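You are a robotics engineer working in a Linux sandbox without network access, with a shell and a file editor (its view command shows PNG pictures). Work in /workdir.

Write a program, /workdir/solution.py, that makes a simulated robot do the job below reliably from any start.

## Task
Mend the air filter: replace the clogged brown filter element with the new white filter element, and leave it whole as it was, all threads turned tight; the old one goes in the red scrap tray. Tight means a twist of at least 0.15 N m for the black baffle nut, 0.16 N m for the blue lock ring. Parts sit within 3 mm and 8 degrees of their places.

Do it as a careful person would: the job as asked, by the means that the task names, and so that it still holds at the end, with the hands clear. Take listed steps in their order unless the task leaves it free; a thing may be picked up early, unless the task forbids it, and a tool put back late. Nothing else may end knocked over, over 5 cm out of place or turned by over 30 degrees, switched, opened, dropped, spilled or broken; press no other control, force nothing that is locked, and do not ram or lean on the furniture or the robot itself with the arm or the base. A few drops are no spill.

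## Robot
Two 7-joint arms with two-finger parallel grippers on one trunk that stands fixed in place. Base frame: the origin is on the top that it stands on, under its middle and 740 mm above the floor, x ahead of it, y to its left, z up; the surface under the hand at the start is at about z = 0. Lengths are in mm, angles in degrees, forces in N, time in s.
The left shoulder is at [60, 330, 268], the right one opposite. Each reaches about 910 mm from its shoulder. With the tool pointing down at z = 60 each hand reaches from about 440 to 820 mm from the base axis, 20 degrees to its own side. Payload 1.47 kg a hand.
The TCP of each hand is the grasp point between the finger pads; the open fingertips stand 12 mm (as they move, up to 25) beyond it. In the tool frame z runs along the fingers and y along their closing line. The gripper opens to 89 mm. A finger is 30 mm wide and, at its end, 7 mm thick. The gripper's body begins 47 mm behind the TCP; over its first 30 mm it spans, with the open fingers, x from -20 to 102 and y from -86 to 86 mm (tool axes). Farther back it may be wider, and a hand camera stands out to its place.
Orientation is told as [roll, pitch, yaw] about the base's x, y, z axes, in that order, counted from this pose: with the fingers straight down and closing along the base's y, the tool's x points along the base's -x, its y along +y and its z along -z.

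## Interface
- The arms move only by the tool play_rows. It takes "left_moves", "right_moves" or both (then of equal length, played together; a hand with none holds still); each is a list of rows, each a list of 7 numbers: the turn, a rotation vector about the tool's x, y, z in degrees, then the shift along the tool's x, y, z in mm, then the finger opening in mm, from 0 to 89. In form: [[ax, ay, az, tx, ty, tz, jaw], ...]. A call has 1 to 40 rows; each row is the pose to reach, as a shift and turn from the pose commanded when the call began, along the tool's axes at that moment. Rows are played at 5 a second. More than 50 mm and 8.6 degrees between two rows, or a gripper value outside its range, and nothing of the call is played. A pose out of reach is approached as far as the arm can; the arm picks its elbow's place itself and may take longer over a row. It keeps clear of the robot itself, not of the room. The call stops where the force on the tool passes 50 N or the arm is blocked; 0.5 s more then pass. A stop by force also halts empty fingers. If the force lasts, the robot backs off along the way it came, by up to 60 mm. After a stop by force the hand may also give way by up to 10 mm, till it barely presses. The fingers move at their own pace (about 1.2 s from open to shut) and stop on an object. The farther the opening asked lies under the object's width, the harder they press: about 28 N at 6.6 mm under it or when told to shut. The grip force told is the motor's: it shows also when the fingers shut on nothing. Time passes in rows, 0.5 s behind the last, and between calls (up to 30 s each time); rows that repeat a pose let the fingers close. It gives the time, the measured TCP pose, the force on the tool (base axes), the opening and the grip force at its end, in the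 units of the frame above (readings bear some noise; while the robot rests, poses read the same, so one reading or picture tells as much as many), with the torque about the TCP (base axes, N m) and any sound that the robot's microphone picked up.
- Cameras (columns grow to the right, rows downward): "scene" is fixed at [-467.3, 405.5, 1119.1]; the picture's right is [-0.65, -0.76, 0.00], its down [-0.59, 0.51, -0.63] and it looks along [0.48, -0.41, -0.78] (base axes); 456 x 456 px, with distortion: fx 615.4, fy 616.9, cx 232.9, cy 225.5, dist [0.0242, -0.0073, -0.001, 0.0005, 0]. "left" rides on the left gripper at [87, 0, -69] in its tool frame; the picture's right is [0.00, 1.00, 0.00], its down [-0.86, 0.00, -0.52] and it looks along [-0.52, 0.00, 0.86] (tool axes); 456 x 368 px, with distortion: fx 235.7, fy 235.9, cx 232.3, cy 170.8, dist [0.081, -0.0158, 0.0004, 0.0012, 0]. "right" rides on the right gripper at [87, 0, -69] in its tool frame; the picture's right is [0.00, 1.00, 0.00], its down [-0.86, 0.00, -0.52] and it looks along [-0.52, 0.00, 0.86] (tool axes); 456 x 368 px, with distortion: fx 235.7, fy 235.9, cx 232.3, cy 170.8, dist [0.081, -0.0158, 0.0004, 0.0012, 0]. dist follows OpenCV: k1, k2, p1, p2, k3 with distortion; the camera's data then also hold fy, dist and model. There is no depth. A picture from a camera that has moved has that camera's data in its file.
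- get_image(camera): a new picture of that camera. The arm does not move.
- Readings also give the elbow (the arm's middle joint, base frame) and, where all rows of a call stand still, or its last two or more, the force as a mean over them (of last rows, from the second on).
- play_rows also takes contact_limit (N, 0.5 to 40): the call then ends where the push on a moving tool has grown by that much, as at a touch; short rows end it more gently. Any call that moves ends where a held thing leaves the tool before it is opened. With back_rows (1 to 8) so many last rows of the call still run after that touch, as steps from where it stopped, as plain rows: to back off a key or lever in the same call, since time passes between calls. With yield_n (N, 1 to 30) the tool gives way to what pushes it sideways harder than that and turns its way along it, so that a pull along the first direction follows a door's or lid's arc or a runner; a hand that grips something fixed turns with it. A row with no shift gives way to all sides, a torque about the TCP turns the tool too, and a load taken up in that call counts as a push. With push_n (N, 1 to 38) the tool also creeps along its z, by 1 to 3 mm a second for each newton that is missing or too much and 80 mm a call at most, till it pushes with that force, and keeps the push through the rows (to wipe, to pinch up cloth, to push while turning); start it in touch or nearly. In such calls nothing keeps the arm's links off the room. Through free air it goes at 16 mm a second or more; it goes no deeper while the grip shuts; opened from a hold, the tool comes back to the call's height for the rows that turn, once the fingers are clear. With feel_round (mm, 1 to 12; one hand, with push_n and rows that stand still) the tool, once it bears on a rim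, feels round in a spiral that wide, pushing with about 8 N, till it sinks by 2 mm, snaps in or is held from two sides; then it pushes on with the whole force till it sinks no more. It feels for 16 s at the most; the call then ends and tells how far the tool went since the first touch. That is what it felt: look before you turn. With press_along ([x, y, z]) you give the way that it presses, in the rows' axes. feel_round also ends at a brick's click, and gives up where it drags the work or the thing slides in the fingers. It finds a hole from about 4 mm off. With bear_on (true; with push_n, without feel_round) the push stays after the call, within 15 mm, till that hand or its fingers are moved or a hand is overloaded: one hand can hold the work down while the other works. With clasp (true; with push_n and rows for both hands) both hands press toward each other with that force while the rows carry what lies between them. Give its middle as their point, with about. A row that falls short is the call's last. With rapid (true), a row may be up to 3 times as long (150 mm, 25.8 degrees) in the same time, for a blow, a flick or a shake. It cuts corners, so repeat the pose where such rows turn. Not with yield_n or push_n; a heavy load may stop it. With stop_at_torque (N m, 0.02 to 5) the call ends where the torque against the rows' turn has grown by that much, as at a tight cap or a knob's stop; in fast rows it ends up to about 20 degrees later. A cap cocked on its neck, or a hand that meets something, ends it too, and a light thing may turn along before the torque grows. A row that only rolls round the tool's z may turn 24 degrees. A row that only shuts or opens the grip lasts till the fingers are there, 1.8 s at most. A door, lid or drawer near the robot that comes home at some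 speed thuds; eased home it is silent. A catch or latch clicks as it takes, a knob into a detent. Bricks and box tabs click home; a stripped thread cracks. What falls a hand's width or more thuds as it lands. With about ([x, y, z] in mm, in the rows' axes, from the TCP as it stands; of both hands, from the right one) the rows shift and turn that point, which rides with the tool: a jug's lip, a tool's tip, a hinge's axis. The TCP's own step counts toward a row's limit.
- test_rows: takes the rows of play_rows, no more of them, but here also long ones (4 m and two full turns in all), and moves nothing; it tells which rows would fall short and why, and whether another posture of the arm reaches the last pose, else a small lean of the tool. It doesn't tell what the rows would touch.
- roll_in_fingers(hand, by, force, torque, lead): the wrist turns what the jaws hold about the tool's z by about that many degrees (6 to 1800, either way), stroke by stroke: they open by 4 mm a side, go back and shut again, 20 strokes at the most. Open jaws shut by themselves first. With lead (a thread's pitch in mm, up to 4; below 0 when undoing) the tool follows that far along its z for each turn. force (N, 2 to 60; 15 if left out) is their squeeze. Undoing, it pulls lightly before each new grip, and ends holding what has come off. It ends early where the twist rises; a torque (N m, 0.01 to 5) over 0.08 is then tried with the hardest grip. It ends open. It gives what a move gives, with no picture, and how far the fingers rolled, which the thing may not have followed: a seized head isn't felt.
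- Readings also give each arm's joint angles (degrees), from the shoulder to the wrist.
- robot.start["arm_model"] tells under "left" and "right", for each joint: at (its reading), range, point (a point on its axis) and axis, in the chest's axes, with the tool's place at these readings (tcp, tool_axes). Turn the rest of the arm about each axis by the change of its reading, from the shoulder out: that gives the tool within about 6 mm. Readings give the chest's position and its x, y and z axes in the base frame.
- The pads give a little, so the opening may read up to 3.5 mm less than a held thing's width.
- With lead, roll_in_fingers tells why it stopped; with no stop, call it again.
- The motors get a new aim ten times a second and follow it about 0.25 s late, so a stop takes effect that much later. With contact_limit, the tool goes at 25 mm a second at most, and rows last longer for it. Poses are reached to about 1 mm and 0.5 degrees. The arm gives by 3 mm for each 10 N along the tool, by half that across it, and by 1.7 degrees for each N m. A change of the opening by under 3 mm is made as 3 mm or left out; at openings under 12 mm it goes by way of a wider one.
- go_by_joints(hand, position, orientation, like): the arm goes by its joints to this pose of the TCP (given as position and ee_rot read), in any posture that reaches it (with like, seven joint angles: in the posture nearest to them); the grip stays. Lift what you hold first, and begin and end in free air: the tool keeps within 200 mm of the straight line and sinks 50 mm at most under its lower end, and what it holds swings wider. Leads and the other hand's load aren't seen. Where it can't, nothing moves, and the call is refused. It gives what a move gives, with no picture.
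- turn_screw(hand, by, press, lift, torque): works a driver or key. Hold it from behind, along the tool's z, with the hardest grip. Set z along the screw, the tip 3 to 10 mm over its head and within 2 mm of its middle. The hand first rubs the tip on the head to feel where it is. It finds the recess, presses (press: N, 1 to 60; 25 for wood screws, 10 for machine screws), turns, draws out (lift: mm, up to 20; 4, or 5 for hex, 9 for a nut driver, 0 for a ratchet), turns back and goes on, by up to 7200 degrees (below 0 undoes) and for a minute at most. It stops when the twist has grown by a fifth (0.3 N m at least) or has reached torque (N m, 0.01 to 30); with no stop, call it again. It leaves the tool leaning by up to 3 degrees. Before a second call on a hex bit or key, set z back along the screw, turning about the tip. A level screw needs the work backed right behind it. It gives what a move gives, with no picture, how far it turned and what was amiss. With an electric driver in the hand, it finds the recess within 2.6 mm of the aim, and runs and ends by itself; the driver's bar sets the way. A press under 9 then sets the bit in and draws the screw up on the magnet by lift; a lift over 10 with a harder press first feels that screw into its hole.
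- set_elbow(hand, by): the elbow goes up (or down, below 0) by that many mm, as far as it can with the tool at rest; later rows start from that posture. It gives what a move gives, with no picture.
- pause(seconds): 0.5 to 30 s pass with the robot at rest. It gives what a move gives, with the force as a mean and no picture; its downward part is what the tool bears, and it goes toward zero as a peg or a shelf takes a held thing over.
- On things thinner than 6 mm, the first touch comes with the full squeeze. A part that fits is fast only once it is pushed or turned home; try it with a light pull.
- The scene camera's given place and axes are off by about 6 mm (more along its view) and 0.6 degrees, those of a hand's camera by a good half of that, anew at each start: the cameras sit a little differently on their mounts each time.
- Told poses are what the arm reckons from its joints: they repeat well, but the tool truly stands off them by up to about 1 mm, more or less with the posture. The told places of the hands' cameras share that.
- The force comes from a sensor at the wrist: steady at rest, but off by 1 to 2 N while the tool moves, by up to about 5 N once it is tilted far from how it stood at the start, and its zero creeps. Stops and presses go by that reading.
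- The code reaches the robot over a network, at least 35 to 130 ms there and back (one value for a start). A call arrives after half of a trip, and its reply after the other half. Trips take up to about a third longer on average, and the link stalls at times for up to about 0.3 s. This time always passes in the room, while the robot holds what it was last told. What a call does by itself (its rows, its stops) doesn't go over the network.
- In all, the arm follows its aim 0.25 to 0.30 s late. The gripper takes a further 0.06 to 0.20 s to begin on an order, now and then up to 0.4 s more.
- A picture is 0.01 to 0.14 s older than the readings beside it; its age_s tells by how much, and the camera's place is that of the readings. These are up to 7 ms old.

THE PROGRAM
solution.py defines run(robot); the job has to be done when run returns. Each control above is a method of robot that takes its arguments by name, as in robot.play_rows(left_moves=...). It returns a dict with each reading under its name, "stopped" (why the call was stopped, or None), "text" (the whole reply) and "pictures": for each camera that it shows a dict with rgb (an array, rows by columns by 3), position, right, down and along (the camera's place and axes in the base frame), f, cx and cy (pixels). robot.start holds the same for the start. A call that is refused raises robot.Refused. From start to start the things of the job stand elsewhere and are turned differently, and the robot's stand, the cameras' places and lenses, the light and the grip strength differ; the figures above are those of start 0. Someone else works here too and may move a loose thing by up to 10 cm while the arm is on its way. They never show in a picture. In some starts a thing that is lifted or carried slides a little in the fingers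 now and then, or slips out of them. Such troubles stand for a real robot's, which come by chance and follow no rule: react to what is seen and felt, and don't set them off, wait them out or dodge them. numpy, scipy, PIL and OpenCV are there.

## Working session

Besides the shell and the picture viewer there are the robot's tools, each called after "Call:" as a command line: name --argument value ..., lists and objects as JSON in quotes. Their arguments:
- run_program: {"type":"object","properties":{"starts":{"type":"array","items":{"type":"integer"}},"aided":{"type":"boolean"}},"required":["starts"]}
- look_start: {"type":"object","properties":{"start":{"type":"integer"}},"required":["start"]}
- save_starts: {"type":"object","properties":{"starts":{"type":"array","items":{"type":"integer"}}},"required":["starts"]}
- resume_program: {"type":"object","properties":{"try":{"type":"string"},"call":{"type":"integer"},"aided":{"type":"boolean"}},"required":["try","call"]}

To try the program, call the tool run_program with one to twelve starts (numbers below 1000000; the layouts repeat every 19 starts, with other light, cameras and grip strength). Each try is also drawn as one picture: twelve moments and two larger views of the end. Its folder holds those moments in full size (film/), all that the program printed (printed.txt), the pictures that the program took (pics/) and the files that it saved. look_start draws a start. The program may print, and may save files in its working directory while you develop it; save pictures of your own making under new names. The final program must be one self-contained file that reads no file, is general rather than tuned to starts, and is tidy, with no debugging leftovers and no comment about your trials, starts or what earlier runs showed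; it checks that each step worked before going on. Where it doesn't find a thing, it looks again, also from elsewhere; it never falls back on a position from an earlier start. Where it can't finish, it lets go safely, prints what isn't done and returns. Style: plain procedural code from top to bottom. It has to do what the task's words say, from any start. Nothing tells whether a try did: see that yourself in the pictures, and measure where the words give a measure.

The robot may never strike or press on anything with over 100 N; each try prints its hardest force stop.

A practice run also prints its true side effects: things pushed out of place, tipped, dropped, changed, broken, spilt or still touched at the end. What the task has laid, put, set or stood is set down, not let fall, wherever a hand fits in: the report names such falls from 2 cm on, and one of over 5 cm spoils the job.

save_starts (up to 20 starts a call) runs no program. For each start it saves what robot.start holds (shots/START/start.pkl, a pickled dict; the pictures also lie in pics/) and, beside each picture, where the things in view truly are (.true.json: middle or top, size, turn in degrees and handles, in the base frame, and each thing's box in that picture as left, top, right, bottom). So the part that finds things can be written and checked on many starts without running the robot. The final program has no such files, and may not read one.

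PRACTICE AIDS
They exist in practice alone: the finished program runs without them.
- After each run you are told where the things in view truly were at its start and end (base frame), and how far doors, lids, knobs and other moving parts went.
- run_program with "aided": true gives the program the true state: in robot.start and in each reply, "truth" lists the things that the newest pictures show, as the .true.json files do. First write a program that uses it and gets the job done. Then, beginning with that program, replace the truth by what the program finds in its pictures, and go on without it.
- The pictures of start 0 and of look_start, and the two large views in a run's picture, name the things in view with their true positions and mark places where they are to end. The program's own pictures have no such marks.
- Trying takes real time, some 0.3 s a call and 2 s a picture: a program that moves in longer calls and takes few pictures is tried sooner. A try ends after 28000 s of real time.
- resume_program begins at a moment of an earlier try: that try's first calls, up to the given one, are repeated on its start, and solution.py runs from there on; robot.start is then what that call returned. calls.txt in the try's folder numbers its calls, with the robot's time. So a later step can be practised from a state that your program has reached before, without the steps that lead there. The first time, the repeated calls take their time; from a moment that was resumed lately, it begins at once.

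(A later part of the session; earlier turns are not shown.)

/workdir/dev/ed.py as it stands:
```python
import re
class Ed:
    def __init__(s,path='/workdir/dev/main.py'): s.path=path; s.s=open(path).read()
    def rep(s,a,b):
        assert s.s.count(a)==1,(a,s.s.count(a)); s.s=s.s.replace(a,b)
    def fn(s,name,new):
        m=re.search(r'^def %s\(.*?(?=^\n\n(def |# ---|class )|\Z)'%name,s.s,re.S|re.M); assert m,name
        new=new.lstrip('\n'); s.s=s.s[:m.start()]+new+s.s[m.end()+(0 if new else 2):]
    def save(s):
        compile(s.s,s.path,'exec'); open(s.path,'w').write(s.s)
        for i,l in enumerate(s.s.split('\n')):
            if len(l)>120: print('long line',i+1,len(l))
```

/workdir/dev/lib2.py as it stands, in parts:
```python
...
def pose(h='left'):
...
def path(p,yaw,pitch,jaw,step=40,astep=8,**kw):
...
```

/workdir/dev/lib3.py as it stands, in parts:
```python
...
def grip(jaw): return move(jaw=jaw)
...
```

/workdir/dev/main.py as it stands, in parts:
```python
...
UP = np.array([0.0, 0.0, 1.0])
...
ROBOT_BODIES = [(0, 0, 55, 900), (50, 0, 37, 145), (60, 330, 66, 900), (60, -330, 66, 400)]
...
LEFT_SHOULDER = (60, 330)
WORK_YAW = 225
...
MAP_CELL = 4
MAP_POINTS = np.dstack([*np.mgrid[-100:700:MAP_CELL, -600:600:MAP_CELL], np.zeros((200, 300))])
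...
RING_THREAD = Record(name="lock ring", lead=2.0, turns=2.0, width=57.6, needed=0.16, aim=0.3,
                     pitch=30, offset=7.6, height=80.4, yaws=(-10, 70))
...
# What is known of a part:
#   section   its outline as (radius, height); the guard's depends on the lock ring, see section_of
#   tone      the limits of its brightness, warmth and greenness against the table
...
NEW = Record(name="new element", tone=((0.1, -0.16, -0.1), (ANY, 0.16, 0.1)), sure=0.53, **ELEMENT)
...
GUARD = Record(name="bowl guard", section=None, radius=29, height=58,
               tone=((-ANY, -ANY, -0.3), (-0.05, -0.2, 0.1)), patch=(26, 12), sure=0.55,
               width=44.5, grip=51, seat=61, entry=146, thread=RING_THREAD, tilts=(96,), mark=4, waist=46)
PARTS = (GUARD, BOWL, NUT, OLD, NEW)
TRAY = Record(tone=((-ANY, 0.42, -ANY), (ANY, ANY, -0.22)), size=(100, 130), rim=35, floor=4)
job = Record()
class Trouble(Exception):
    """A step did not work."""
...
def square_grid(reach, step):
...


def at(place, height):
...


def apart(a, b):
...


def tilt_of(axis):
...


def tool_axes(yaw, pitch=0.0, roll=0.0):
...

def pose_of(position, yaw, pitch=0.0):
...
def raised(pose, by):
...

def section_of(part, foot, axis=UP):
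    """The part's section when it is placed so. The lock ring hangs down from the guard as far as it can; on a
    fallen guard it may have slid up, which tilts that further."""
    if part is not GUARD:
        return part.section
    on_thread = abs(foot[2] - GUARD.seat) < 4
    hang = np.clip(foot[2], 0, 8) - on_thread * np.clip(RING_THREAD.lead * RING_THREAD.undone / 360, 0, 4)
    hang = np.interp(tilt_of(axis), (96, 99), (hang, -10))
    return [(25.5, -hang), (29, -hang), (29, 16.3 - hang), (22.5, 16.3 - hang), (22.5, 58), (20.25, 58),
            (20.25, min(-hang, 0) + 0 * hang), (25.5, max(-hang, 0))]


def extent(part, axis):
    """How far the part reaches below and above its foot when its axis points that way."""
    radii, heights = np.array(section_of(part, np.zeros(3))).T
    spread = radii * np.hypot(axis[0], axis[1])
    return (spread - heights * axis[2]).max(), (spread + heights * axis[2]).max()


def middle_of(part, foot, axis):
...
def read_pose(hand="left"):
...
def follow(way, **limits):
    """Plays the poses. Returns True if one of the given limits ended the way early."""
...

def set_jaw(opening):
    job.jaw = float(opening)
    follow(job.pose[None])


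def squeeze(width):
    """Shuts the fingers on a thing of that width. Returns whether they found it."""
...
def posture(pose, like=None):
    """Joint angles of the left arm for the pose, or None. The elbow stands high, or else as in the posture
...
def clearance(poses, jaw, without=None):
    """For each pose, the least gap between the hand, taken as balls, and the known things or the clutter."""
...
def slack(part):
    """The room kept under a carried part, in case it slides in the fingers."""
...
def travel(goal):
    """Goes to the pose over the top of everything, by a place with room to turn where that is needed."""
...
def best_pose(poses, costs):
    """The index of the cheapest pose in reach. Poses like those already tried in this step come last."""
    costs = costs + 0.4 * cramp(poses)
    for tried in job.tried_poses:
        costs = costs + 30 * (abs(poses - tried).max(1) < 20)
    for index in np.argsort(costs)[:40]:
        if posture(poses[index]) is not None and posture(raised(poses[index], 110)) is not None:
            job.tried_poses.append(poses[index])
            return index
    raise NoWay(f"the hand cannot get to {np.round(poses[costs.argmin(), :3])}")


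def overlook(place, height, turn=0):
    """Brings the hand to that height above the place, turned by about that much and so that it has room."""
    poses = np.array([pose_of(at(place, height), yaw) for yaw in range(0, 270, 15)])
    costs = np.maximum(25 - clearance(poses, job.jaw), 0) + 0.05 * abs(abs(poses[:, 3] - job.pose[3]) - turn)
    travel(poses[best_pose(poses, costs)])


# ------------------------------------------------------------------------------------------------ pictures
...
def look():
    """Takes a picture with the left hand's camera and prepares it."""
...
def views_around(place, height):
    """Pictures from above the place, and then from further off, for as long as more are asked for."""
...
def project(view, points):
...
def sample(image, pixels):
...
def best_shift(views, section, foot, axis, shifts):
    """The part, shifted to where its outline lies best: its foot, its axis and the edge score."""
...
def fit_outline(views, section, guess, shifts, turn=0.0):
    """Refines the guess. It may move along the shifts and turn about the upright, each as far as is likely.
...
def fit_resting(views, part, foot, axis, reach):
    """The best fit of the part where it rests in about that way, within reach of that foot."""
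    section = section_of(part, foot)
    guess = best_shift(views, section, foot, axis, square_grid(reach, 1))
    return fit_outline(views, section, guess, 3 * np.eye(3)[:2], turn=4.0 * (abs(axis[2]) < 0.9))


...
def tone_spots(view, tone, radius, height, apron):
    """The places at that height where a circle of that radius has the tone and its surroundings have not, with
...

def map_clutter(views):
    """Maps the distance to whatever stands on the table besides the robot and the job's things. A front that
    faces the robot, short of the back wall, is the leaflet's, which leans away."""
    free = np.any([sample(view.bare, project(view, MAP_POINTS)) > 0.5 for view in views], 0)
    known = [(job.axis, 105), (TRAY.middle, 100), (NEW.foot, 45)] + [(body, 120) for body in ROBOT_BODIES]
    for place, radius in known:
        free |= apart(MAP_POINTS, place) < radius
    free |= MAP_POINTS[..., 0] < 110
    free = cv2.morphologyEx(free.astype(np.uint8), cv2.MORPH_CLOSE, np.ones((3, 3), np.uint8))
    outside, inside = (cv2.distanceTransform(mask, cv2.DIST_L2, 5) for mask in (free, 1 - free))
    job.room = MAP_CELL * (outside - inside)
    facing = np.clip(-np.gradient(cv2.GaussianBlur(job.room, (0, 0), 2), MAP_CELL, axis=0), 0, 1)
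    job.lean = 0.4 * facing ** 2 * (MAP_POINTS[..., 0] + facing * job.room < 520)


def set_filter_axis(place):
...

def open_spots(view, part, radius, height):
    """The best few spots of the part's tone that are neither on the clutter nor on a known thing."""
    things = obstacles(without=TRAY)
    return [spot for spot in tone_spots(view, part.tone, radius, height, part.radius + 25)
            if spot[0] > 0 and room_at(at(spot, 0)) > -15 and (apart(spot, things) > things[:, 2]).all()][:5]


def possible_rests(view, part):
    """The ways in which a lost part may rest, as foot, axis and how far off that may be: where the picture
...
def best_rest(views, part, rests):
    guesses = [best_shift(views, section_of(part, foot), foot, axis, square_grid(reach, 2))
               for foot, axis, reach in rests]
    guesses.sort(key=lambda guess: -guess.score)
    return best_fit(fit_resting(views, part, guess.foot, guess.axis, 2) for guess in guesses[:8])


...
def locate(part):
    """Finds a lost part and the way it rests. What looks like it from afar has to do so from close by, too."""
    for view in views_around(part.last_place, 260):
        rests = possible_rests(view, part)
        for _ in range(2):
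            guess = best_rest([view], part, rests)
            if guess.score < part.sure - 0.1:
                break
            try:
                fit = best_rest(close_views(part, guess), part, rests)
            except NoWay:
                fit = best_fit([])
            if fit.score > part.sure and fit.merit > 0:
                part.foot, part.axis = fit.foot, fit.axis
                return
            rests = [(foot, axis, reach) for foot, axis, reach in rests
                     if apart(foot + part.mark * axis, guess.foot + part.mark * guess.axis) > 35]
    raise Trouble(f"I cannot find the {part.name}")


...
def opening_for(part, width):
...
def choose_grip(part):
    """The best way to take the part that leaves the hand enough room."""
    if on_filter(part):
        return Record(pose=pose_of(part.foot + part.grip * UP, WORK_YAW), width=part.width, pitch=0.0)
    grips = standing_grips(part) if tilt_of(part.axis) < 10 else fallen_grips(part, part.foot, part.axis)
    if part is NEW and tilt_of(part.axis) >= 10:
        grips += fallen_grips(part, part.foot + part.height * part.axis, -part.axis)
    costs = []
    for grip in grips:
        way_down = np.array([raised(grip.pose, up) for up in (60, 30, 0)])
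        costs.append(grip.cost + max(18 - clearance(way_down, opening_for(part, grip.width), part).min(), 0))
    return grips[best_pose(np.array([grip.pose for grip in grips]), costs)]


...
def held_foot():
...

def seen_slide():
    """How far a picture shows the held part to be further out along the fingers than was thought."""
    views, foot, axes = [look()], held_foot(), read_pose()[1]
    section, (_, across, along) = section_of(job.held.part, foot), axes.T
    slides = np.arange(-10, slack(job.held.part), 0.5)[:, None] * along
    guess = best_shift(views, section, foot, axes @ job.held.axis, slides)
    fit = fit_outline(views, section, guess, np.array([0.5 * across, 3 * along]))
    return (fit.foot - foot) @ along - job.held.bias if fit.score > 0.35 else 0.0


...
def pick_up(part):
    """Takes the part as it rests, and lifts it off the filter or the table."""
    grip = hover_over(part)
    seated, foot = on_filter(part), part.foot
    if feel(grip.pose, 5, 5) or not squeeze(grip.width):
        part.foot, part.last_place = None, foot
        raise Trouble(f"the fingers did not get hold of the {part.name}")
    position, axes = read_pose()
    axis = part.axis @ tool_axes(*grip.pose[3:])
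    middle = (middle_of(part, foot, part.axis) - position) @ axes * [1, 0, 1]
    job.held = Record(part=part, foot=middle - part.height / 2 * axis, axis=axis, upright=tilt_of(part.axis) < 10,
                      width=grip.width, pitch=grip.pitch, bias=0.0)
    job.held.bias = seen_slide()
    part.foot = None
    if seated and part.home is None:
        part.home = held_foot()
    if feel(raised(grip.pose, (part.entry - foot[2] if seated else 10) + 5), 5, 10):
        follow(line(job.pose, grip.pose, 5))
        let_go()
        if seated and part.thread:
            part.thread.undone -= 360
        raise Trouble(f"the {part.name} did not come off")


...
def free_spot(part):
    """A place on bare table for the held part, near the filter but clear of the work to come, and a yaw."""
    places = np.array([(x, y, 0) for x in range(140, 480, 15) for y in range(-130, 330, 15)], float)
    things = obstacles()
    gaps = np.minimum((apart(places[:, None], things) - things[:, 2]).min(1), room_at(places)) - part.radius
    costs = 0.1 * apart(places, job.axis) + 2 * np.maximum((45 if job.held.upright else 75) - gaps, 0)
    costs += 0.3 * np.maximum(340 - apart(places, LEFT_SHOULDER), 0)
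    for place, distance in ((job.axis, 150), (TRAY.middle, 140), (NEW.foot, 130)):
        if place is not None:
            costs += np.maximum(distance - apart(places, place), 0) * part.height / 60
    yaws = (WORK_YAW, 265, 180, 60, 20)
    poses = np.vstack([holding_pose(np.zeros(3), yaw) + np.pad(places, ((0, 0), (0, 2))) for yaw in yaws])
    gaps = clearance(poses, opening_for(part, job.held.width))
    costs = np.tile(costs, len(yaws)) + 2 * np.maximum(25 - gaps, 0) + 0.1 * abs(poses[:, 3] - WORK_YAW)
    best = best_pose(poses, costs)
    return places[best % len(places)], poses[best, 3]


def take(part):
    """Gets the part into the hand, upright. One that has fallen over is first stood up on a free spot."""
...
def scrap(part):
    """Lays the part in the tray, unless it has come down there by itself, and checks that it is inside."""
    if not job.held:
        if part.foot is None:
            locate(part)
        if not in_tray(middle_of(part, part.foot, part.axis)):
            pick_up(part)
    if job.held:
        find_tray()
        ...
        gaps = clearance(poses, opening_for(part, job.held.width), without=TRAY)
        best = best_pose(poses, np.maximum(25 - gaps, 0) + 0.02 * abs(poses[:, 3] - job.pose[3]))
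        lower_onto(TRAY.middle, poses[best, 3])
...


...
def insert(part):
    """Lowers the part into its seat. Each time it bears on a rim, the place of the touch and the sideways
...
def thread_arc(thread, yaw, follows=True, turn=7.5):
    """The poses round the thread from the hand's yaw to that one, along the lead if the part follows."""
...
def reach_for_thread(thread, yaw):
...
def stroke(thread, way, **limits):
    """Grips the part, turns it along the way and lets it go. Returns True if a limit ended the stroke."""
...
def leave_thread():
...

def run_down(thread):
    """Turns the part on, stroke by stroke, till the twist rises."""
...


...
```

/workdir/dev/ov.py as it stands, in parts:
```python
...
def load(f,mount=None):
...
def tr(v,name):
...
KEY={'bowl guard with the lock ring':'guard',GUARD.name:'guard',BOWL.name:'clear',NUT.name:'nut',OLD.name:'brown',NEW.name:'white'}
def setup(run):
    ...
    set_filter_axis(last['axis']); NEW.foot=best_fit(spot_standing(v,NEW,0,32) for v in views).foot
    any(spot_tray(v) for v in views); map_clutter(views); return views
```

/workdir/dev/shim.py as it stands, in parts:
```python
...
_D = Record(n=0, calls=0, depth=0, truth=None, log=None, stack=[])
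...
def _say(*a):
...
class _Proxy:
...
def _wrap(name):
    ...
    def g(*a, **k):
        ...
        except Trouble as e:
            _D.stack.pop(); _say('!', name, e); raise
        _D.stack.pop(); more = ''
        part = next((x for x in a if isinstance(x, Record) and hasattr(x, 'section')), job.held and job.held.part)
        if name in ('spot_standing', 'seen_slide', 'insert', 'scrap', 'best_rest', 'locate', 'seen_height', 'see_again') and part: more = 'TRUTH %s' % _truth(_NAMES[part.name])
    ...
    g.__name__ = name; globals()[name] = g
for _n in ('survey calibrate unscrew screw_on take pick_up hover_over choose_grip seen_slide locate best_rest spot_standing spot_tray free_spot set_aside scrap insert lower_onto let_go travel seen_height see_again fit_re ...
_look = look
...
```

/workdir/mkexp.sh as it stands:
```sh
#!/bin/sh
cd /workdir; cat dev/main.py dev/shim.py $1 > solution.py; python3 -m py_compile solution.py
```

View /tmp/m.png

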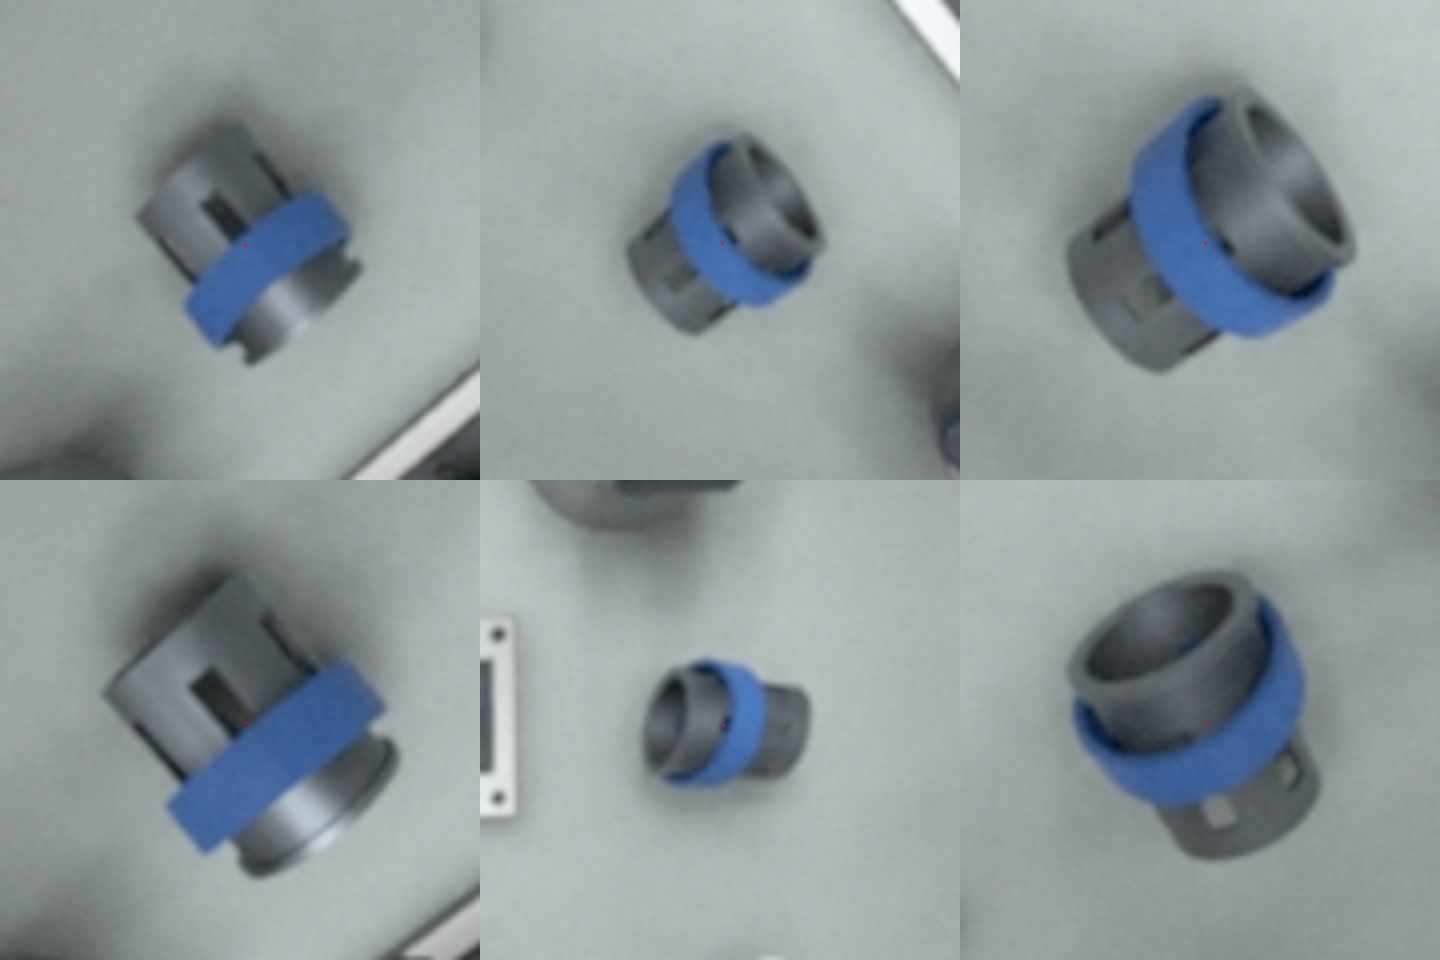

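```bash
cd /workdir && python3 - <<'E'
import sys; sys.path.insert(0,'dev')
from ed import Ed
e=Ed()
e.fn('section_of','''def section_of(part, foot, axis=UP):
    """The part's section when it is placed so. The lock ring hangs down from the guard as far as it can; on a
    fallen guard it may have slid up, which tilts that further."""
    if part is not GUARD:
        return part.section
    on_thread = abs(foot[2] - GUARD.seat) < 4
    hang = np.clip(foot[2], 0, 8) - on_thread * np.clip(RING_THREAD.lead * RING_THREAD.undone / 360, 0, 4)
    hang = np.interp(tilt_of(axis), (96, 99), (hang, -10))
    skirt = 25.5 if hang >= 0 else 23
    return [(skirt, -hang), (29, -hang), (29, 16.3 - hang), (22.5, 16.3 - hang), (22.5, 58), (20.25, 58),
            (20.25, 0), (skirt, 0)]
''')
e.rep("section_of(part, np.zeros(3))","section_of(part, np.zeros(3), axis)")
e.rep("""    section = section_of(part, foot)
    guess = best_shift(views, section, foot, axis, square_grid(reach, 1))""","""    section = section_of(part, foot, axis)
    guess = best_shift(views, section, foot, axis, square_grid(reach, 1))""")
e.rep("best_shift(views, section_of(part, foot), foot, axis, square_grid(reach, 2))","best_shift(views, section_of(part, foot, axis), foot, axis, square_grid(reach, 2))")
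e.fn('seen_slide','''def seen_slide():
    """How far a picture shows the held part to be further out along the fingers than was thought."""
    views, foot, axes = [look()], held_foot(), read_pose()[1]
    axis, (_, across, along) = axes @ job.held.axis, axes.T
    section = section_of(job.held.part, foot, axis)
    guess = best_shift(views, section, foot, axis, np.arange(-10, slack(job.held.part), 0.5)[:, None] * along)
    fit = fit_outline(views, section, guess, np.array([0.5 * across, 3 * along]))
    return (fit.foot - foot) @ along - job.held.bias if fit.score > 0.35 else 0.0
''')
e.rep("tilts=(96,), mark=4, waist=46)","tilts=(96, 97.5, 99), mark=8,\n             waist=46)")
# ground map
e.fn('room_at','''def map_cells(points):
    cells = np.round((points[..., :2] - MAP_POINTS[0, 0, :2]) / MAP_CELL).astype(int)
    return tuple(np.moveaxis(np.clip(cells, 0, np.array(MAP_POINTS.shape[:2]) - 1), -1, 0))


def room_at(points):
    """The level distance to the nearest clutter that is none of the job's things."""
    cells = map_cells(points)
    return job.room[cells] + job.lean[cells] * points[..., 2] + 1000 * (points[..., 2] > 320)
''')
e.fn('map_clutter','''def map_clutter(views):
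    """Maps the open ground, and the distance to whatever stands on the table besides the robot and the job's
    things. A front that faces the robot, short of the back wall, is the leaflet's, which leans away."""
    free = np.any([sample(view.bare, project(view, MAP_POINTS)) > 0.5 for view in views], 0)
    job.ground = free | (apart(MAP_POINTS, TRAY.middle) < 95) | (apart(MAP_POINTS, NEW.foot) < 25)
    known = [(job.axis, 105), (TRAY.middle, 100), (NEW.foot, 45)] + [(body, 120) for body in ROBOT_BODIES]
    for place, radius in known:
        free |= apart(MAP_POINTS, place) < radius
    free |= MAP_POINTS[..., 0] < 110
    free = cv2.morphologyEx(free.astype(np.uint8), cv2.MORPH_CLOSE, np.ones((3, 3), np.uint8))
    outside, inside = (cv2.distanceTransform(mask, cv2.DIST_L2, 5) for mask in (free, 1 - free))
    job.room = MAP_CELL * (outside - inside)
    facing = np.clip(-np.gradient(cv2.GaussianBlur(job.room, (0, 0), 2), MAP_CELL, axis=0), 0, 1)
    job.lean = 0.4 * facing ** 2 * (MAP_POINTS[..., 0] + facing * job.room < 520)
''')
e.fn('open_spots','''def open_spots(view, part, radius, height):
    """The best few spots of the part's tone that are on open ground, where no other part stands."""
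    others = [other for other in PARTS if other.foot is not None]
    return [spot for spot in tone_spots(view, part.tone, radius, height, part.radius + 25)
            if job.ground[map_cells(spot)] and all(apart(spot, other.foot) > other.radius for other in others)][:5]
''')
e.fn('cramp','''def crowding(gaps, wanted):
    """The cost of having less room than wanted. The hand's model is generous, yet far too little is ruled out."""
    return np.where(gaps < -20, np.inf, np.maximum(wanted - gaps, 0) + 3 * np.maximum(-gaps, 0))


def cramp(poses):
    """How much too near to the shoulder or the trunk the wrist is, so that rows would push the elbow out."""
    wrists = poses[..., :3] - 270 * tool_axes(poses[..., 3], poses[..., 4])[..., 2]
    return np.maximum(285 - apart(wrists, LEFT_SHOULDER), 0) + np.maximum(90 - wrists[..., 0], 0)
''')
e.rep("""    for index in np.argsort(costs)[:40]:
        if posture(poses[index]) is not None and posture(raised(poses[index], 110)) is not None:""",
"""    for index in np.argsort(costs)[:min(np.isfinite(costs).sum(), 40)]:
        if posture(poses[index]) is not None and posture(raised(poses[index], 110)) is not None:""")
e.fn('overlook','''def overlook(place, height, turn=0):
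    """Brings the hand to that height over the place, or near there where it has room, turned by about that much."""
    poses = np.array([pose_of(at(place, height) + shift, yaw) for yaw in range(0, 270, 15)
                      for shift in square_grid(45, 45)])
    costs = crowding(clearance(poses, job.jaw) - 20, 5) + 0.3 * apart(poses, place)
    travel(poses[best_pose(poses, costs + 0.05 * abs(abs(poses[:, 3] - job.pose[3]) - turn))])
''')
e.rep("""        costs.append(grip.cost + max(18 - clearance(way_down, opening_for(part, grip.width), part).min(), 0))""",
"""        costs.append(grip.cost + crowding(clearance(way_down, opening_for(part, grip.width), part).min(), 18))""")
e.rep("2 * np.maximum(25 - gaps, 0) + 0.1 * abs(poses[:, 3] - WORK_YAW)","2 * crowding(gaps, 25) + 0.1 * abs(poses[:, 3] - WORK_YAW)")
e.rep("best_pose(poses, np.maximum(25 - gaps, 0) + 0.02","best_pose(poses, crowding(gaps, 25) + 0.02")
e.rep('''from close by, too."""
    for view in views_around(part.last_place, 260):''','''from close by, too."""
    set_jaw(89)
    for view in views_around(part.last_place, 260):''')
e.rep("""            part.thread.undone -= 360
        raise Trouble(f"the {part.name} did not come off")""","""            free_from_catch(part.thread)
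        raise Trouble(f"the {part.name} did not come off")""")
e.rep('''def run_down(thread):''','''def free_from_catch(thread):
    """A part that will not lift off has turns left, or is caught on the thread's start and has to be turned in
    a little before it can be undone."""
    low, high = thread.yaws
    reach_for_thread(thread, high)
    stroke(thread, thread_arc(thread, low), stop_at_torque=thread.needed)
    leave_thread()
    thread.undone -= 300


def run_down(thread):''')
e.save()
E
cat > dev/t21.py <<'E'
import sys; sys.path.insert(0,'/workdir/dev')
from ov import *
run,name=sys.argv[1:3]; part=getattr(main,name)
setup('/workdir/runs/'+run)
for f in sorted(glob.glob('/workdir/runs/%s/*locate.pkl'%run))[int(sys.argv[3]):int(sys.argv[4])]:
    v=load(f)
    if not any(part.name in s for s in v.d['stack']): continue
    for p in PARTS: p.foot=v.d['feet'][p.name]
    RING_THREAD.undone=v.d['undone']
    rests=possible_rests(v,part); g=best_rest([v],part,rests); t=tr(v,KEY[part.name])
    print(f[-16:],len(rests),g.foot is not None and (middle_of(part,g.foot,g.axis),g.axis,round(tilt_of(g.axis),1)),'%.2f %.0f'%(g.score,g.merit),t and (t['centre'],t['tilt']))
E
python3 dev/t21.py 036_start2 GUARD 0 10; python3 dev/t21.py 036_start1 NEW 0 42
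```

```text
2/011_locate.pkl 182 (array([153.24,  49.23,  28.22]), array([ 0.09,  0.98, -0.16]), np.float64(99.0)) 0.49 19 ([152.0, 44.0, 26.0], 99)
2/012_locate.pkl 183 (array([152.46,  42.72,  27.75]), array([ 0.1 ,  0.99, -0.13]), np.float64(97.5)) 0.59 73 ([152.0, 44.0, 26.0], 99)
2/013_locate.pkl 185 (array([152.46,  42.94,  28.22]), array([ 0.1 ,  0.98, -0.16]), np.float64(99.0)) 0.58 63 ([152.0, 44.0, 26.0], 99)
2/014_locate.pkl 182 (array([151.22,  48.92,  27.75]), array([ 0.99, -0.03, -0.13]), np.float64(97.5)) 0.41 18 ([152.0, 44.0, 26.0], 99)
2/015_locate.pkl 184 (array([153.96,  42.6 ,  28.22]), array([ 0.07,  0.99, -0.16]), np.float64(99.0)) 0.71 80 ([152.0, 44.0, 26.0], 99)
2/016_locate.pkl 274 (array([152.33,  42.98,  28.22]), array([ 0.09,  0.98, -0.16]), np.float64(99.0)) 0.68 54 ([152.0, 44.0, 26.0], 99)
2/017_locate.pkl 185 (array([152.79,  42.96,  28.22]), array([ 0.1 ,  0.98, -0.16]), np.float64(99.0)) 0.56 55 ([152.0, 44.0, 26.0], 99)
2/018_locate.pkl 182 (array([148.36,  11.46,  27.75]), array([-0.17, -0.98, -0.13]), np.float64(97.5)) 0.58 31 ([152.0, 44.0, 26.0], 99)
2/019_locate.pkl 275 (array([151.81,  42.91,  28.22]), array([ 0.08,  0.98, -0.16]), np.float64(99.0)) 0.64 60 ([152.0, 44.0, 26.0], 99)
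2/020_locate.pkl 275 (array([152.46,  42.81,  27.75]), array([ 0.12,  0.98, -0.13]), np.float64(97.5)) 0.53 51 ([152.0, 44.0, 26.0], 99)
1/067_locate.pkl 125 (array([ -2.3 , -96.28,  12.25]), array([ 0.43, -0.9 ,  0.  ]), np.float64(90.0)) 0.50 21 ([-3.0, -97.0, 12.0], 90)
1/068_locate.pkl 124 (array([ -0.9 , -95.78,  12.25]), array([-0.45,  0.89,  0.  ]), np.float64(90.0)) 0.45 13 ([-3.0, -97.0, 12.0], 90)
1/069_locate.pkl 125 (array([ -1.62, -96.34,  12.25]), array([-0.48,  0.88,  0.  ]), np.float64(90.0)) 0.62 26 ([-3.0, -97.0, 12.0], 90)
1/070_locate.pkl 155 (array([ -2.95, -95.13,  12.25]), array([ 0.48, -0.88,  0.  ]), np.float64(90.0)) 0.64 33 ([-3.0, -97.0, 12.0], 90)
1/071_locate.pkl 8 (array([ 281.83, -109.65,   18.  ]), array([0., 0., 1.]), np.float64(0.0)) 0.23 -4 ([-3.0, -97.0, 12.0], 90)
1/072_locate.pkl 155 (array([-20.9 , -84.67,  12.25]), array([0.53, 0.85, 0.  ]), np.float64(90.0)) 0.57 39 ([-3.0, -97.0, 12.0], 90)
1/073_locate.pkl 125 (array([ 224.08, -228.92,   12.25]), array([-1.  ,  0.06,  0.  ]), np.float64(90.0)) 0.44 0 ([-3.0, -97.0, 12.0], 90)
1/074_locate.pkl 35 (array([ -1.76, -95.6 ,  12.25]), array([ 0.46, -0.89,  0.  ]), np.float64(90.0)) 0.53 23 ([-3.0, -97.0, 12.0], 90)
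1/075_locate.pkl 125 (array([ -1.94, -96.41,  12.25]), array([ 0.47, -0.88,  0.  ]), np.float64(90.0)) 0.66 36 ([-3.0, -97.0, 12.0], 90)
1/076_locate.pkl 62 (array([ -1.97, -95.78,  12.25]), array([-0.47,  0.88,  0.  ]), np.float64(90.0)) 0.66 32 ([-3.0, -97.0, 12.0], 90)
1/077_locate.pkl 93 (array([458.24,  11.44,  12.25]), array([ 0.29, -0.96,  0.  ]), np.float64(90.0)) 0.50 19 ([-3.0, -97.0, 12.0], 90)
1/078_locate.pkl 5 (array([ 306.76, -172.07,   18.  ]), array([0., 0., 1.]), np.float64(0.0)) 0.30 3 ([-3.0, -97.0, 12.0], 90)
1/079_locate.pkl 8 (array([ 92.26, 216.47,  18.  ]), array([0., 0., 1.]), np.float64(0.0)) 0.35 -4 ([-3.0, -97.0, 12.0], 90)
1/080_locate.pkl 35 (array([ 74.02, 196.26,  18.  ]), array([0., 0., 1.]), np.float64(0.0)) 0.37 -2 ([-3.0, -97.0, 12.0], 90)
1/081_locate.pkl 35 (array([300.5 , -94.  ,  12.25]), array([ 0.25, -0.97,  0.  ]), np.float64(90.0)) 0.27 0 ([-3.0, -97.0, 12.0], 90)
1/082_locate.pkl 65 (array([ -2.63, -97.32,  12.25]), array([ 0.55, -0.84,  0.  ]), np.float64(90.0)) 0.59 34 ([-3.0, -97.0, 12.0], 90)
1/083_locate.pkl 8 (array([275.95, -88.2 ,  18.  ]), array([0., 0., 1.]), np.float64(0.0)) 0.22 -6 ([-3.0, -97.0, 12.0], 90)
1/084_locate.pkl 158 (array([415.7 ,  75.66,  12.25]), array([-0.87,  0.49,  0.  ]), np.float64(90.0)) 0.36 8 ([-3.0, -97.0, 12.0], 90)
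1/085_locate.pkl 95 (array([ -2.72, -95.55,  12.25]), array([-0.47,  0.88,  0.  ]), np.float64(90.0)) 0.64 32 ([-3.0, -97.0, 12.0], 90)
1/086_locate.pkl 98 (array([ 137.23, -177.76,   12.25]), array([0.97, 0.23, 0.  ]), np.float64(90.0)) 0.32 -8 ([-3.0, -97.0, 12.0], 90)
1/087_locate.pkl 33 (array([ 323.84, -213.89,   12.25]), array([-0.88, -0.47,  0.  ]), np.float64(90.0)) 0.46 13 ([-3.0, -97.0, 12.0], 90)
1/088_locate.pkl 8 (array([ 195.34, -173.13,   80.  ]), array([0., 0., 1.]), np.float64(0.0)) 0.34 -2 ([-3.0, -97.0, 12.0], 90)
```

```bash
cd /workdir && sed -i 's/wrench run_down back_off/wrench run_down free_from_catch back_off/' dev/shim.py && ./mkexp.sh dev/e4.py
```

```text
(no output)
```

Call:
run_program --starts '[1,2,3,4,5,6]' --aided true

```text
start 1: the program ran to its end; ended at 166 s after 101 calls; force stops 0; side effects: none; picture: runs/038_start1/film.png
truly, at the start (base frame, mm): new white filter element middle [121.0, -110.0, 18.0], turned -116.0 degrees; clear filter bowl middle [190.0, -170.0, 95.0], turned -90.0 degrees; grey bowl guard middle [190.0, -170.0, 90.0], turned -90.0 degrees; black baffle nut middle [190.0, -170.0, 95.0], turned -90.0 degrees; blue lock ring middle [190.0, -170.0, 61.0], turned -90.0 degrees; scrap top [305.0, 233.0, 4.0], turned -92.0 degrees; leaflet middle [429.0, -246.0, 133.0], turned -75.0 degrees
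truly, at the end (base frame, mm): new white filter element middle [121.0, -110.0, 18.0], turned -116.0 degrees; clear filter bowl middle [190.0, -170.0, 95.0], turned -90.0 degrees; grey bowl guard middle [173.0, -18.0, 26.0], turned 172.0 degrees; black baffle nut middle [190.0, -170.0, 95.0], turned -90.0 degrees; blue lock ring middle [177.0, -27.0, 29.0], turned 55.0 degrees; clogged brown filter element middle [190.0, -170.0, 70.0], turned -90.0 degrees; scrap top [305.0, 233.0, 4.0], turned -92.0 degrees; leaflet middle [429.0, -246.0, 133.0], turned -75.0 degrees; red scrap tray middle [305.0, 233.0, 18.0], turned -92.0 degrees
slip bowl guard [203. -90. 224.]
Trouble: the bowl guard slipped out of the fingers.
Trouble: row 1 steps farther than a row can; nothing moved.
Trouble: row 1 steps farther than a row can; nothing moved.
Trouble: row 1 steps farther than a row can; nothing moved.
Trouble: row 1 steps farther than a row can; nothing moved.
Trouble: row 1 steps farther than a row can; nothing moved.
Trouble: row 1 steps farther than a row can; nothing moved.
Trouble: row 1 steps farther than a row can; nothing moved.
Trouble: row 1 steps farther than a row can; nothing moved.
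Trouble: row 1 steps farther than a row can; nothing moved.
Not done: take off the bowl guard with the lock ring; take off the bowl; unscrew the baffle nut; take off the baffle nut; put the clogged element in the tray; fit the new element; screw the baffle nut on tight; fit the bowl; fit the bowl guard and screw the lock ring on tight; draw the hand clear.

start 2: the program ran to its end; ended at 171 s after 100 calls; force stops 0; side effects: none; picture: runs/038_start2/film.png
truly, at the start (base frame, mm): new white filter element middle [274.0, 62.0, 18.0], turned -33.0 degrees; clear filter bowl middle [140.0, -120.0, 95.0], turned -90.0 degrees; grey bowl guard middle [140.0, -120.0, 90.0], turned -90.0 degrees; black baffle nut middle [140.0, -120.0, 95.0], turned -90.0 degrees; blue lock ring middle [140.0, -120.0, 61.0], turned -90.0 degrees; scrap top [386.0, 202.0, 4.0], turned -121.0 degrees; leaflet middle [406.0, -256.0, 133.0], turned -75.0 degrees; red scrap tray middle [386.0, 202.0, 18.0], turned -121.0 degrees
truly, at the end (base frame, mm): new white filter element middle [274.0, 62.0, 18.0], turned -33.0 degrees; clear filter bowl middle [140.0, -120.0, 95.0], turned -90.0 degrees; grey bowl guard middle [155.0, -10.0, 29.0], turned -76.0 degrees; black baffle nut middle [140.0, -120.0, 95.0], turned -90.0 degrees; blue lock ring middle [155.0, -11.0, 8.0], turned -33.0 degrees; clogged brown filter element middle [140.0, -120.0, 70.0], turned -90.0 degrees; scrap top [386.0, 202.0, 4.0], turned -121.0 degrees; leaflet middle [406.0, -256.0, 133.0], turned -75.0 degrees; red scrap tray middle [386.0, 202.0, 18.0], turned -121.0 degrees
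slip bowl guard [147. -43. 224.]
Trouble: the bowl guard slipped out of the fingers.
Trouble: row 1 steps farther than a row can; nothing moved.
Trouble: row 1 steps farther than a row can; nothing moved.
Trouble: row 1 steps farther than a row can; nothing moved.
Trouble: row 1 steps farther than a row can; nothing moved.
Trouble: row 1 steps farther than a row can; nothing moved.
Trouble: row 1 steps farther than a row can; nothing moved.
Trouble: row 1 steps farther than a row can; nothing moved.
Trouble: row 1 steps farther than a row can; nothing moved.
Trouble: row 1 steps farther than a row can; nothing moved.
Not done: take off the bowl guard with the lock ring; take off the bowl; unscrew the baffle nut; take off the baffle nut; put the clogged element in the tray; fit the new element; screw the baffle nut on tight; fit the bowl; fit the bowl guard and screw the lock ring on tight; draw the hand clear.

start 3: the program ran to its end; ended at 191 s after 118 calls; force stops 0; side effects: none; picture: runs/038_start3/film.png
truly, at the start (base frame, mm): new white filter element middle [117.0, -51.0, 18.0], turned -118.0 degrees; clear filter bowl middle [190.0, -170.0, 95.0], turned -90.0 degrees; grey bowl guard middle [190.0, -170.0, 90.0], turned -90.0 degrees; black baffle nut middle [190.0, -170.0, 95.0], turned -90.0 degrees; blue lock ring middle [190.0, -170.0, 61.0], turned -90.0 degrees; clogged brown filter element middle [190.0, -170.0, 70.0], turned -90.0 degrees; scrap top [279.0, 116.0, 4.0], turned 158.0 degrees; leaflet middle [474.0, -180.0, 133.0], turned -89.0 degrees; red scrap tray middle [279.0, 116.0, 18.0], turned 158.0 degrees
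truly, at the end (base frame, mm): new white filter element middle [117.0, -51.0, 18.0], turned -118.0 degrees; clear filter bowl middle [189.0, -169.0, 100.0], turned -80.0 degrees; grey bowl guard middle [290.0, -56.0, 29.0], turned -90.0 degrees; black baffle nut middle [190.0, -170.0, 95.0], turned -90.0 degrees; blue lock ring middle [290.0, -56.0, 8.0], turned -46.0 degrees; clogged brown filter element middle [190.0, -170.0, 70.0], turned -90.0 degrees; leaflet middle [474.0, -180.0, 133.0], turned -89.0 degrees; red scrap tray middle [279.0, 116.0, 18.0], turned 158.0 degrees
slip filter bowl [ 190. -169.  208.]
Trouble: the filter bowl slipped out of the fingers.
Trouble: row 1 steps farther than a row can; nothing moved.
Trouble: row 1 steps farther than a row can; nothing moved.
Trouble: row 1 steps farther than a row can; nothing moved.
Trouble: row 1 steps farther than a row can; nothing moved.
Trouble: row 1 steps farther than a row can; nothing moved.
Trouble: row 1 steps farther than a row can; nothing moved.
Trouble: row 1 steps farther than a row can; nothing moved.
Trouble: row 1 steps farther than a row can; nothing moved.
Trouble: row 1 steps farther than a row can; nothing moved.
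Not done: take off the bowl; unscrew the baffle nut; take off the baffle nut; put the clogged element in the tray; fit the new element; screw the baffle nut on tight; fit the bowl; fit the bowl guard and screw the lock ring on tight; draw the hand clear.

start 4: the program ran to its end; ended at 193 s after 120 calls; force stops 0; side effects: none; picture: runs/038_start4/film.png
truly, at the start (base frame, mm): new white filter element middle [228.0, -177.0, 18.0], turned -44.0 degrees; clear filter bowl middle [140.0, -120.0, 95.0], turned -90.0 degrees; grey bowl guard middle [140.0, -120.0, 90.0], turned -90.0 degrees; black baffle nut middle [140.0, -120.0, 95.0], turned -90.0 degrees; blue lock ring middle [140.0, -120.0, 61.0], turned -90.0 degrees; scrap top [419.0, 114.0, 4.0], turned -69.0 degrees; leaflet middle [411.0, -233.0, 133.0], turned -103.0 degrees; red scrap tray middle [419.0, 114.0, 18.0], turned -69.0 degrees
truly, at the end (base frame, mm): new white filter element middle [228.0, -177.0, 18.0], turned -44.0 degrees; clear filter bowl middle [218.0, 41.0, 20.0], turned -27.0 degrees; black baffle nut middle [140.0, -120.0, 95.0], turned -90.0 degrees; clogged brown filter element middle [140.0, -120.0, 70.0], turned -90.0 degrees; leaflet middle [411.0, -233.0, 133.0], turned -103.0 degrees; red scrap tray middle [419.0, 114.0, 18.0], turned -69.0 degrees
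slip filter bowl [170. -50. 208.]
Trouble: the filter bowl slipped out of the fingers.
Trouble: row 1 steps farther than a row can; nothing moved.
Trouble: row 1 steps farther than a row can; nothing moved.
Trouble: row 1 steps farther than a row can; nothing moved.
Trouble: row 1 steps farther than a row can; nothing moved.
Trouble: row 1 steps farther than a row can; nothing moved.
Trouble: row 1 steps farther than a row can; nothing moved.
Trouble: row 1 steps farther than a row can; nothing moved.
Trouble: row 1 steps farther than a row can; nothing moved.
Trouble: row 1 steps farther than a row can; nothing moved.
Not done: take off the bowl; unscrew the baffle nut; take off the baffle nut; put the clogged element in the tray; fit the new element; screw the baffle nut on tight; fit the bowl; fit the bowl guard and screw the lock ring on tight; draw the hand clear.

start 5: the program ran to its end; ended at 161 s after 100 calls; force stops 0; side effects: none; picture: runs/038_start5/film.png
truly, at the start (base frame, mm): new white filter element middle [102.0, -40.0, 18.0], turned -137.0 degrees; clear filter bowl middle [140.0, -170.0, 95.0], turned -90.0 degrees; grey bowl guard middle [140.0, -170.0, 90.0], turned -90.0 degrees; black baffle nut middle [140.0, -170.0, 95.0], turned -90.0 degrees; blue lock ring middle [140.0, -170.0, 61.0], turned -90.0 degrees; clogged brown filter element middle [140.0, -170.0, 70.0], turned -90.0 degrees; scrap top [288.0, -123.0, 4.0], turned 88.0 degrees; leaflet middle [479.0, -188.0, 133.0], turned -95.0 degrees; red scrap tray middle [288.0, -123.0, 18.0], turned 88.0 degrees
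truly, at the end (base frame, mm): new white filter element middle [102.0, -40.0, 18.0], turned -137.0 degrees; clear filter bowl middle [140.0, -170.0, 95.0], turned -90.0 degrees; grey bowl guard middle [177.0, -69.0, 29.0], turned -86.0 degrees; black baffle nut middle [140.0, -170.0, 95.0], turned -90.0 degrees; blue lock ring middle [177.0, -70.0, 8.0], turned -37.0 degrees; clogged brown filter element middle [140.0, -170.0, 70.0], turned -90.0 degrees; scrap top [288.0, -123.0, 4.0], turned 88.0 degrees; red scrap tray middle [288.0, -123.0, 18.0], turned 88.0 degrees; leaflet middle [479.0, -188.0, 133.0], turned -95.0 degrees
slip bowl guard [177. -75. 224.]
Trouble: the bowl guard slipped out of the fingers.
Trouble: row 1 steps farther than a row can; nothing moved.
Trouble: row 1 steps farther than a row can; nothing moved.
Trouble: row 1 steps farther than a row can; nothing moved.
Trouble: row 1 steps farther than a row can; nothing moved.
Trouble: row 1 steps farther than a row can; nothing moved.
Trouble: row 1 steps farther than a row can; nothing moved.
Trouble: row 1 steps farther than a row can; nothing moved.
Trouble: row 1 steps farther than a row can; nothing moved.
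Trouble: row 1 steps farther than a row can; nothing moved.
Not done: take off the bowl guard with the lock ring; take off the bowl; unscrew the baffle nut; take off the baffle nut; put the clogged element in the tray; fit the new element; screw the baffle nut on tight; fit the bowl; fit the bowl guard and screw the lock ring on tight; draw the hand clear.

start 6: the program ran to its end; ended at 170 s after 105 calls; force stops 0; side effects: none; picture: runs/038_start6/film.png
truly, at the start (base frame, mm): new white filter element middle [180.0, 49.0, 18.0], turned 54.0 degrees; clear filter bowl middle [190.0, -70.0, 95.0], turned -90.0 degrees; grey bowl guard middle [190.0, -70.0, 90.0], turned -90.0 degrees; black baffle nut middle [190.0, -70.0, 95.0], turned -90.0 degrees; blue lock ring middle [190.0, -70.0, 61.0], turned -90.0 degrees; scrap top [339.0, 263.0, 4.0], turned -94.0 degrees; leaflet middle [453.0, -180.0, 133.0], turned -77.0 degrees; red scrap tray middle [339.0, 263.0, 18.0], turned -94.0 degrees
truly, at the end (base frame, mm): new white filter element middle [180.0, 49.0, 18.0], turned 54.0 degrees; clear filter bowl middle [190.0, -70.0, 95.0], turned -90.0 degrees; grey bowl guard middle [251.0, 16.0, 33.0], turned -62.0 degrees; black baffle nut middle [190.0, -70.0, 95.0], turned -90.0 degrees; blue lock ring middle [249.0, 13.0, 12.0], turned -19.0 degrees; clogged brown filter element middle [190.0, -70.0, 70.0], turned -90.0 degrees; scrap top [339.0, 263.0, 4.0], turned -94.0 degrees; leaflet middle [453.0, -180.0, 133.0], turned -77.0 degrees; red scrap tray middle [339.0, 263.0, 18.0], turned -94.0 degrees
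slip bowl guard [248.  13. 224.]
Trouble: the bowl guard slipped out of the fingers.
Trouble: row 1 steps farther than a row can; nothing moved.
Trouble: row 1 steps farther than a row can; nothing moved.
Trouble: row 1 steps farther than a row can; nothing moved.
Trouble: row 1 steps farther than a row can; nothing moved.
Trouble: row 1 steps farther than a row can; nothing moved.
Trouble: row 1 steps farther than a row can; nothing moved.
Trouble: row 1 steps farther than a row can; nothing moved.
Trouble: row 1 steps farther than a row can; nothing moved.
Trouble: row 1 steps farther than a row can; nothing moved.
Not done: take off the bowl guard with the lock ring; take off the bowl; unscrew the baffle nut; take off the baffle nut; put the clogged element in the tray; fit the new element; screw the baffle nut on tight; fit the bowl; fit the bowl guard and screw the lock ring on tight; draw the hand clear.
```

```bash
cd /workdir && grep -A12 SLIP runs/038_start1/log.txt | cut -c1-220; sed -n 100,104p runs/038_start1/calls.txt
```

```text
      SLIP bowl guard [202.8  -90.03 224.4  225.     0.  ] 0.0
    ! travel the bowl guard slipped out of the fingers
  ! lower_onto the bowl guard slipped out of the fingers
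! set_aside the bowl guard slipped out of the fingers
> back_off
  #90 play 1 t 165.6 [202.7, -89.6, 224.9] [0.0, -0.1, -135.1] F [-0.1, -0.3, 0.1] T [0.04, -0.03, -0.01] w 36.7 0.0 E [56.0, 299.2, 563.9] 
> set_aside bowl guard
  > take bowl guard
    > pick_up bowl guard
      > hover_over bowl guard
        > locate bowl guard
          > back_off
            > back_off
```

```bash
cd /workdir && python3 - <<'E'
import sys; sys.path.insert(0,'dev')
from ed import Ed
e=Ed()
e.fn('set_jaw','''def set_jaw(opening):
    """Sets the fingers' opening, in steps that a row can take."""
    for jaw in np.linspace(job.jaw, opening, 2 + int(abs(opening - job.jaw) / 42))[1:]:
        job.jaw = float(jaw)
        follow(job.pose[None])
''')
e.save()
s=open('dev/shim.py').read()
s=s.replace("""            _D.stack.pop(); _say('!', name, e); raise""","""            _D.stack.pop(); _say('!', name, e); raise
        except job.robot.Refused as e:
            _D.stack.pop(); _say('!', name, 'REFUSED', e); raise""")
open('dev/shim.py','w').write(s)
E
./mkexp.sh dev/e4.py
```

```text
(no output)
```

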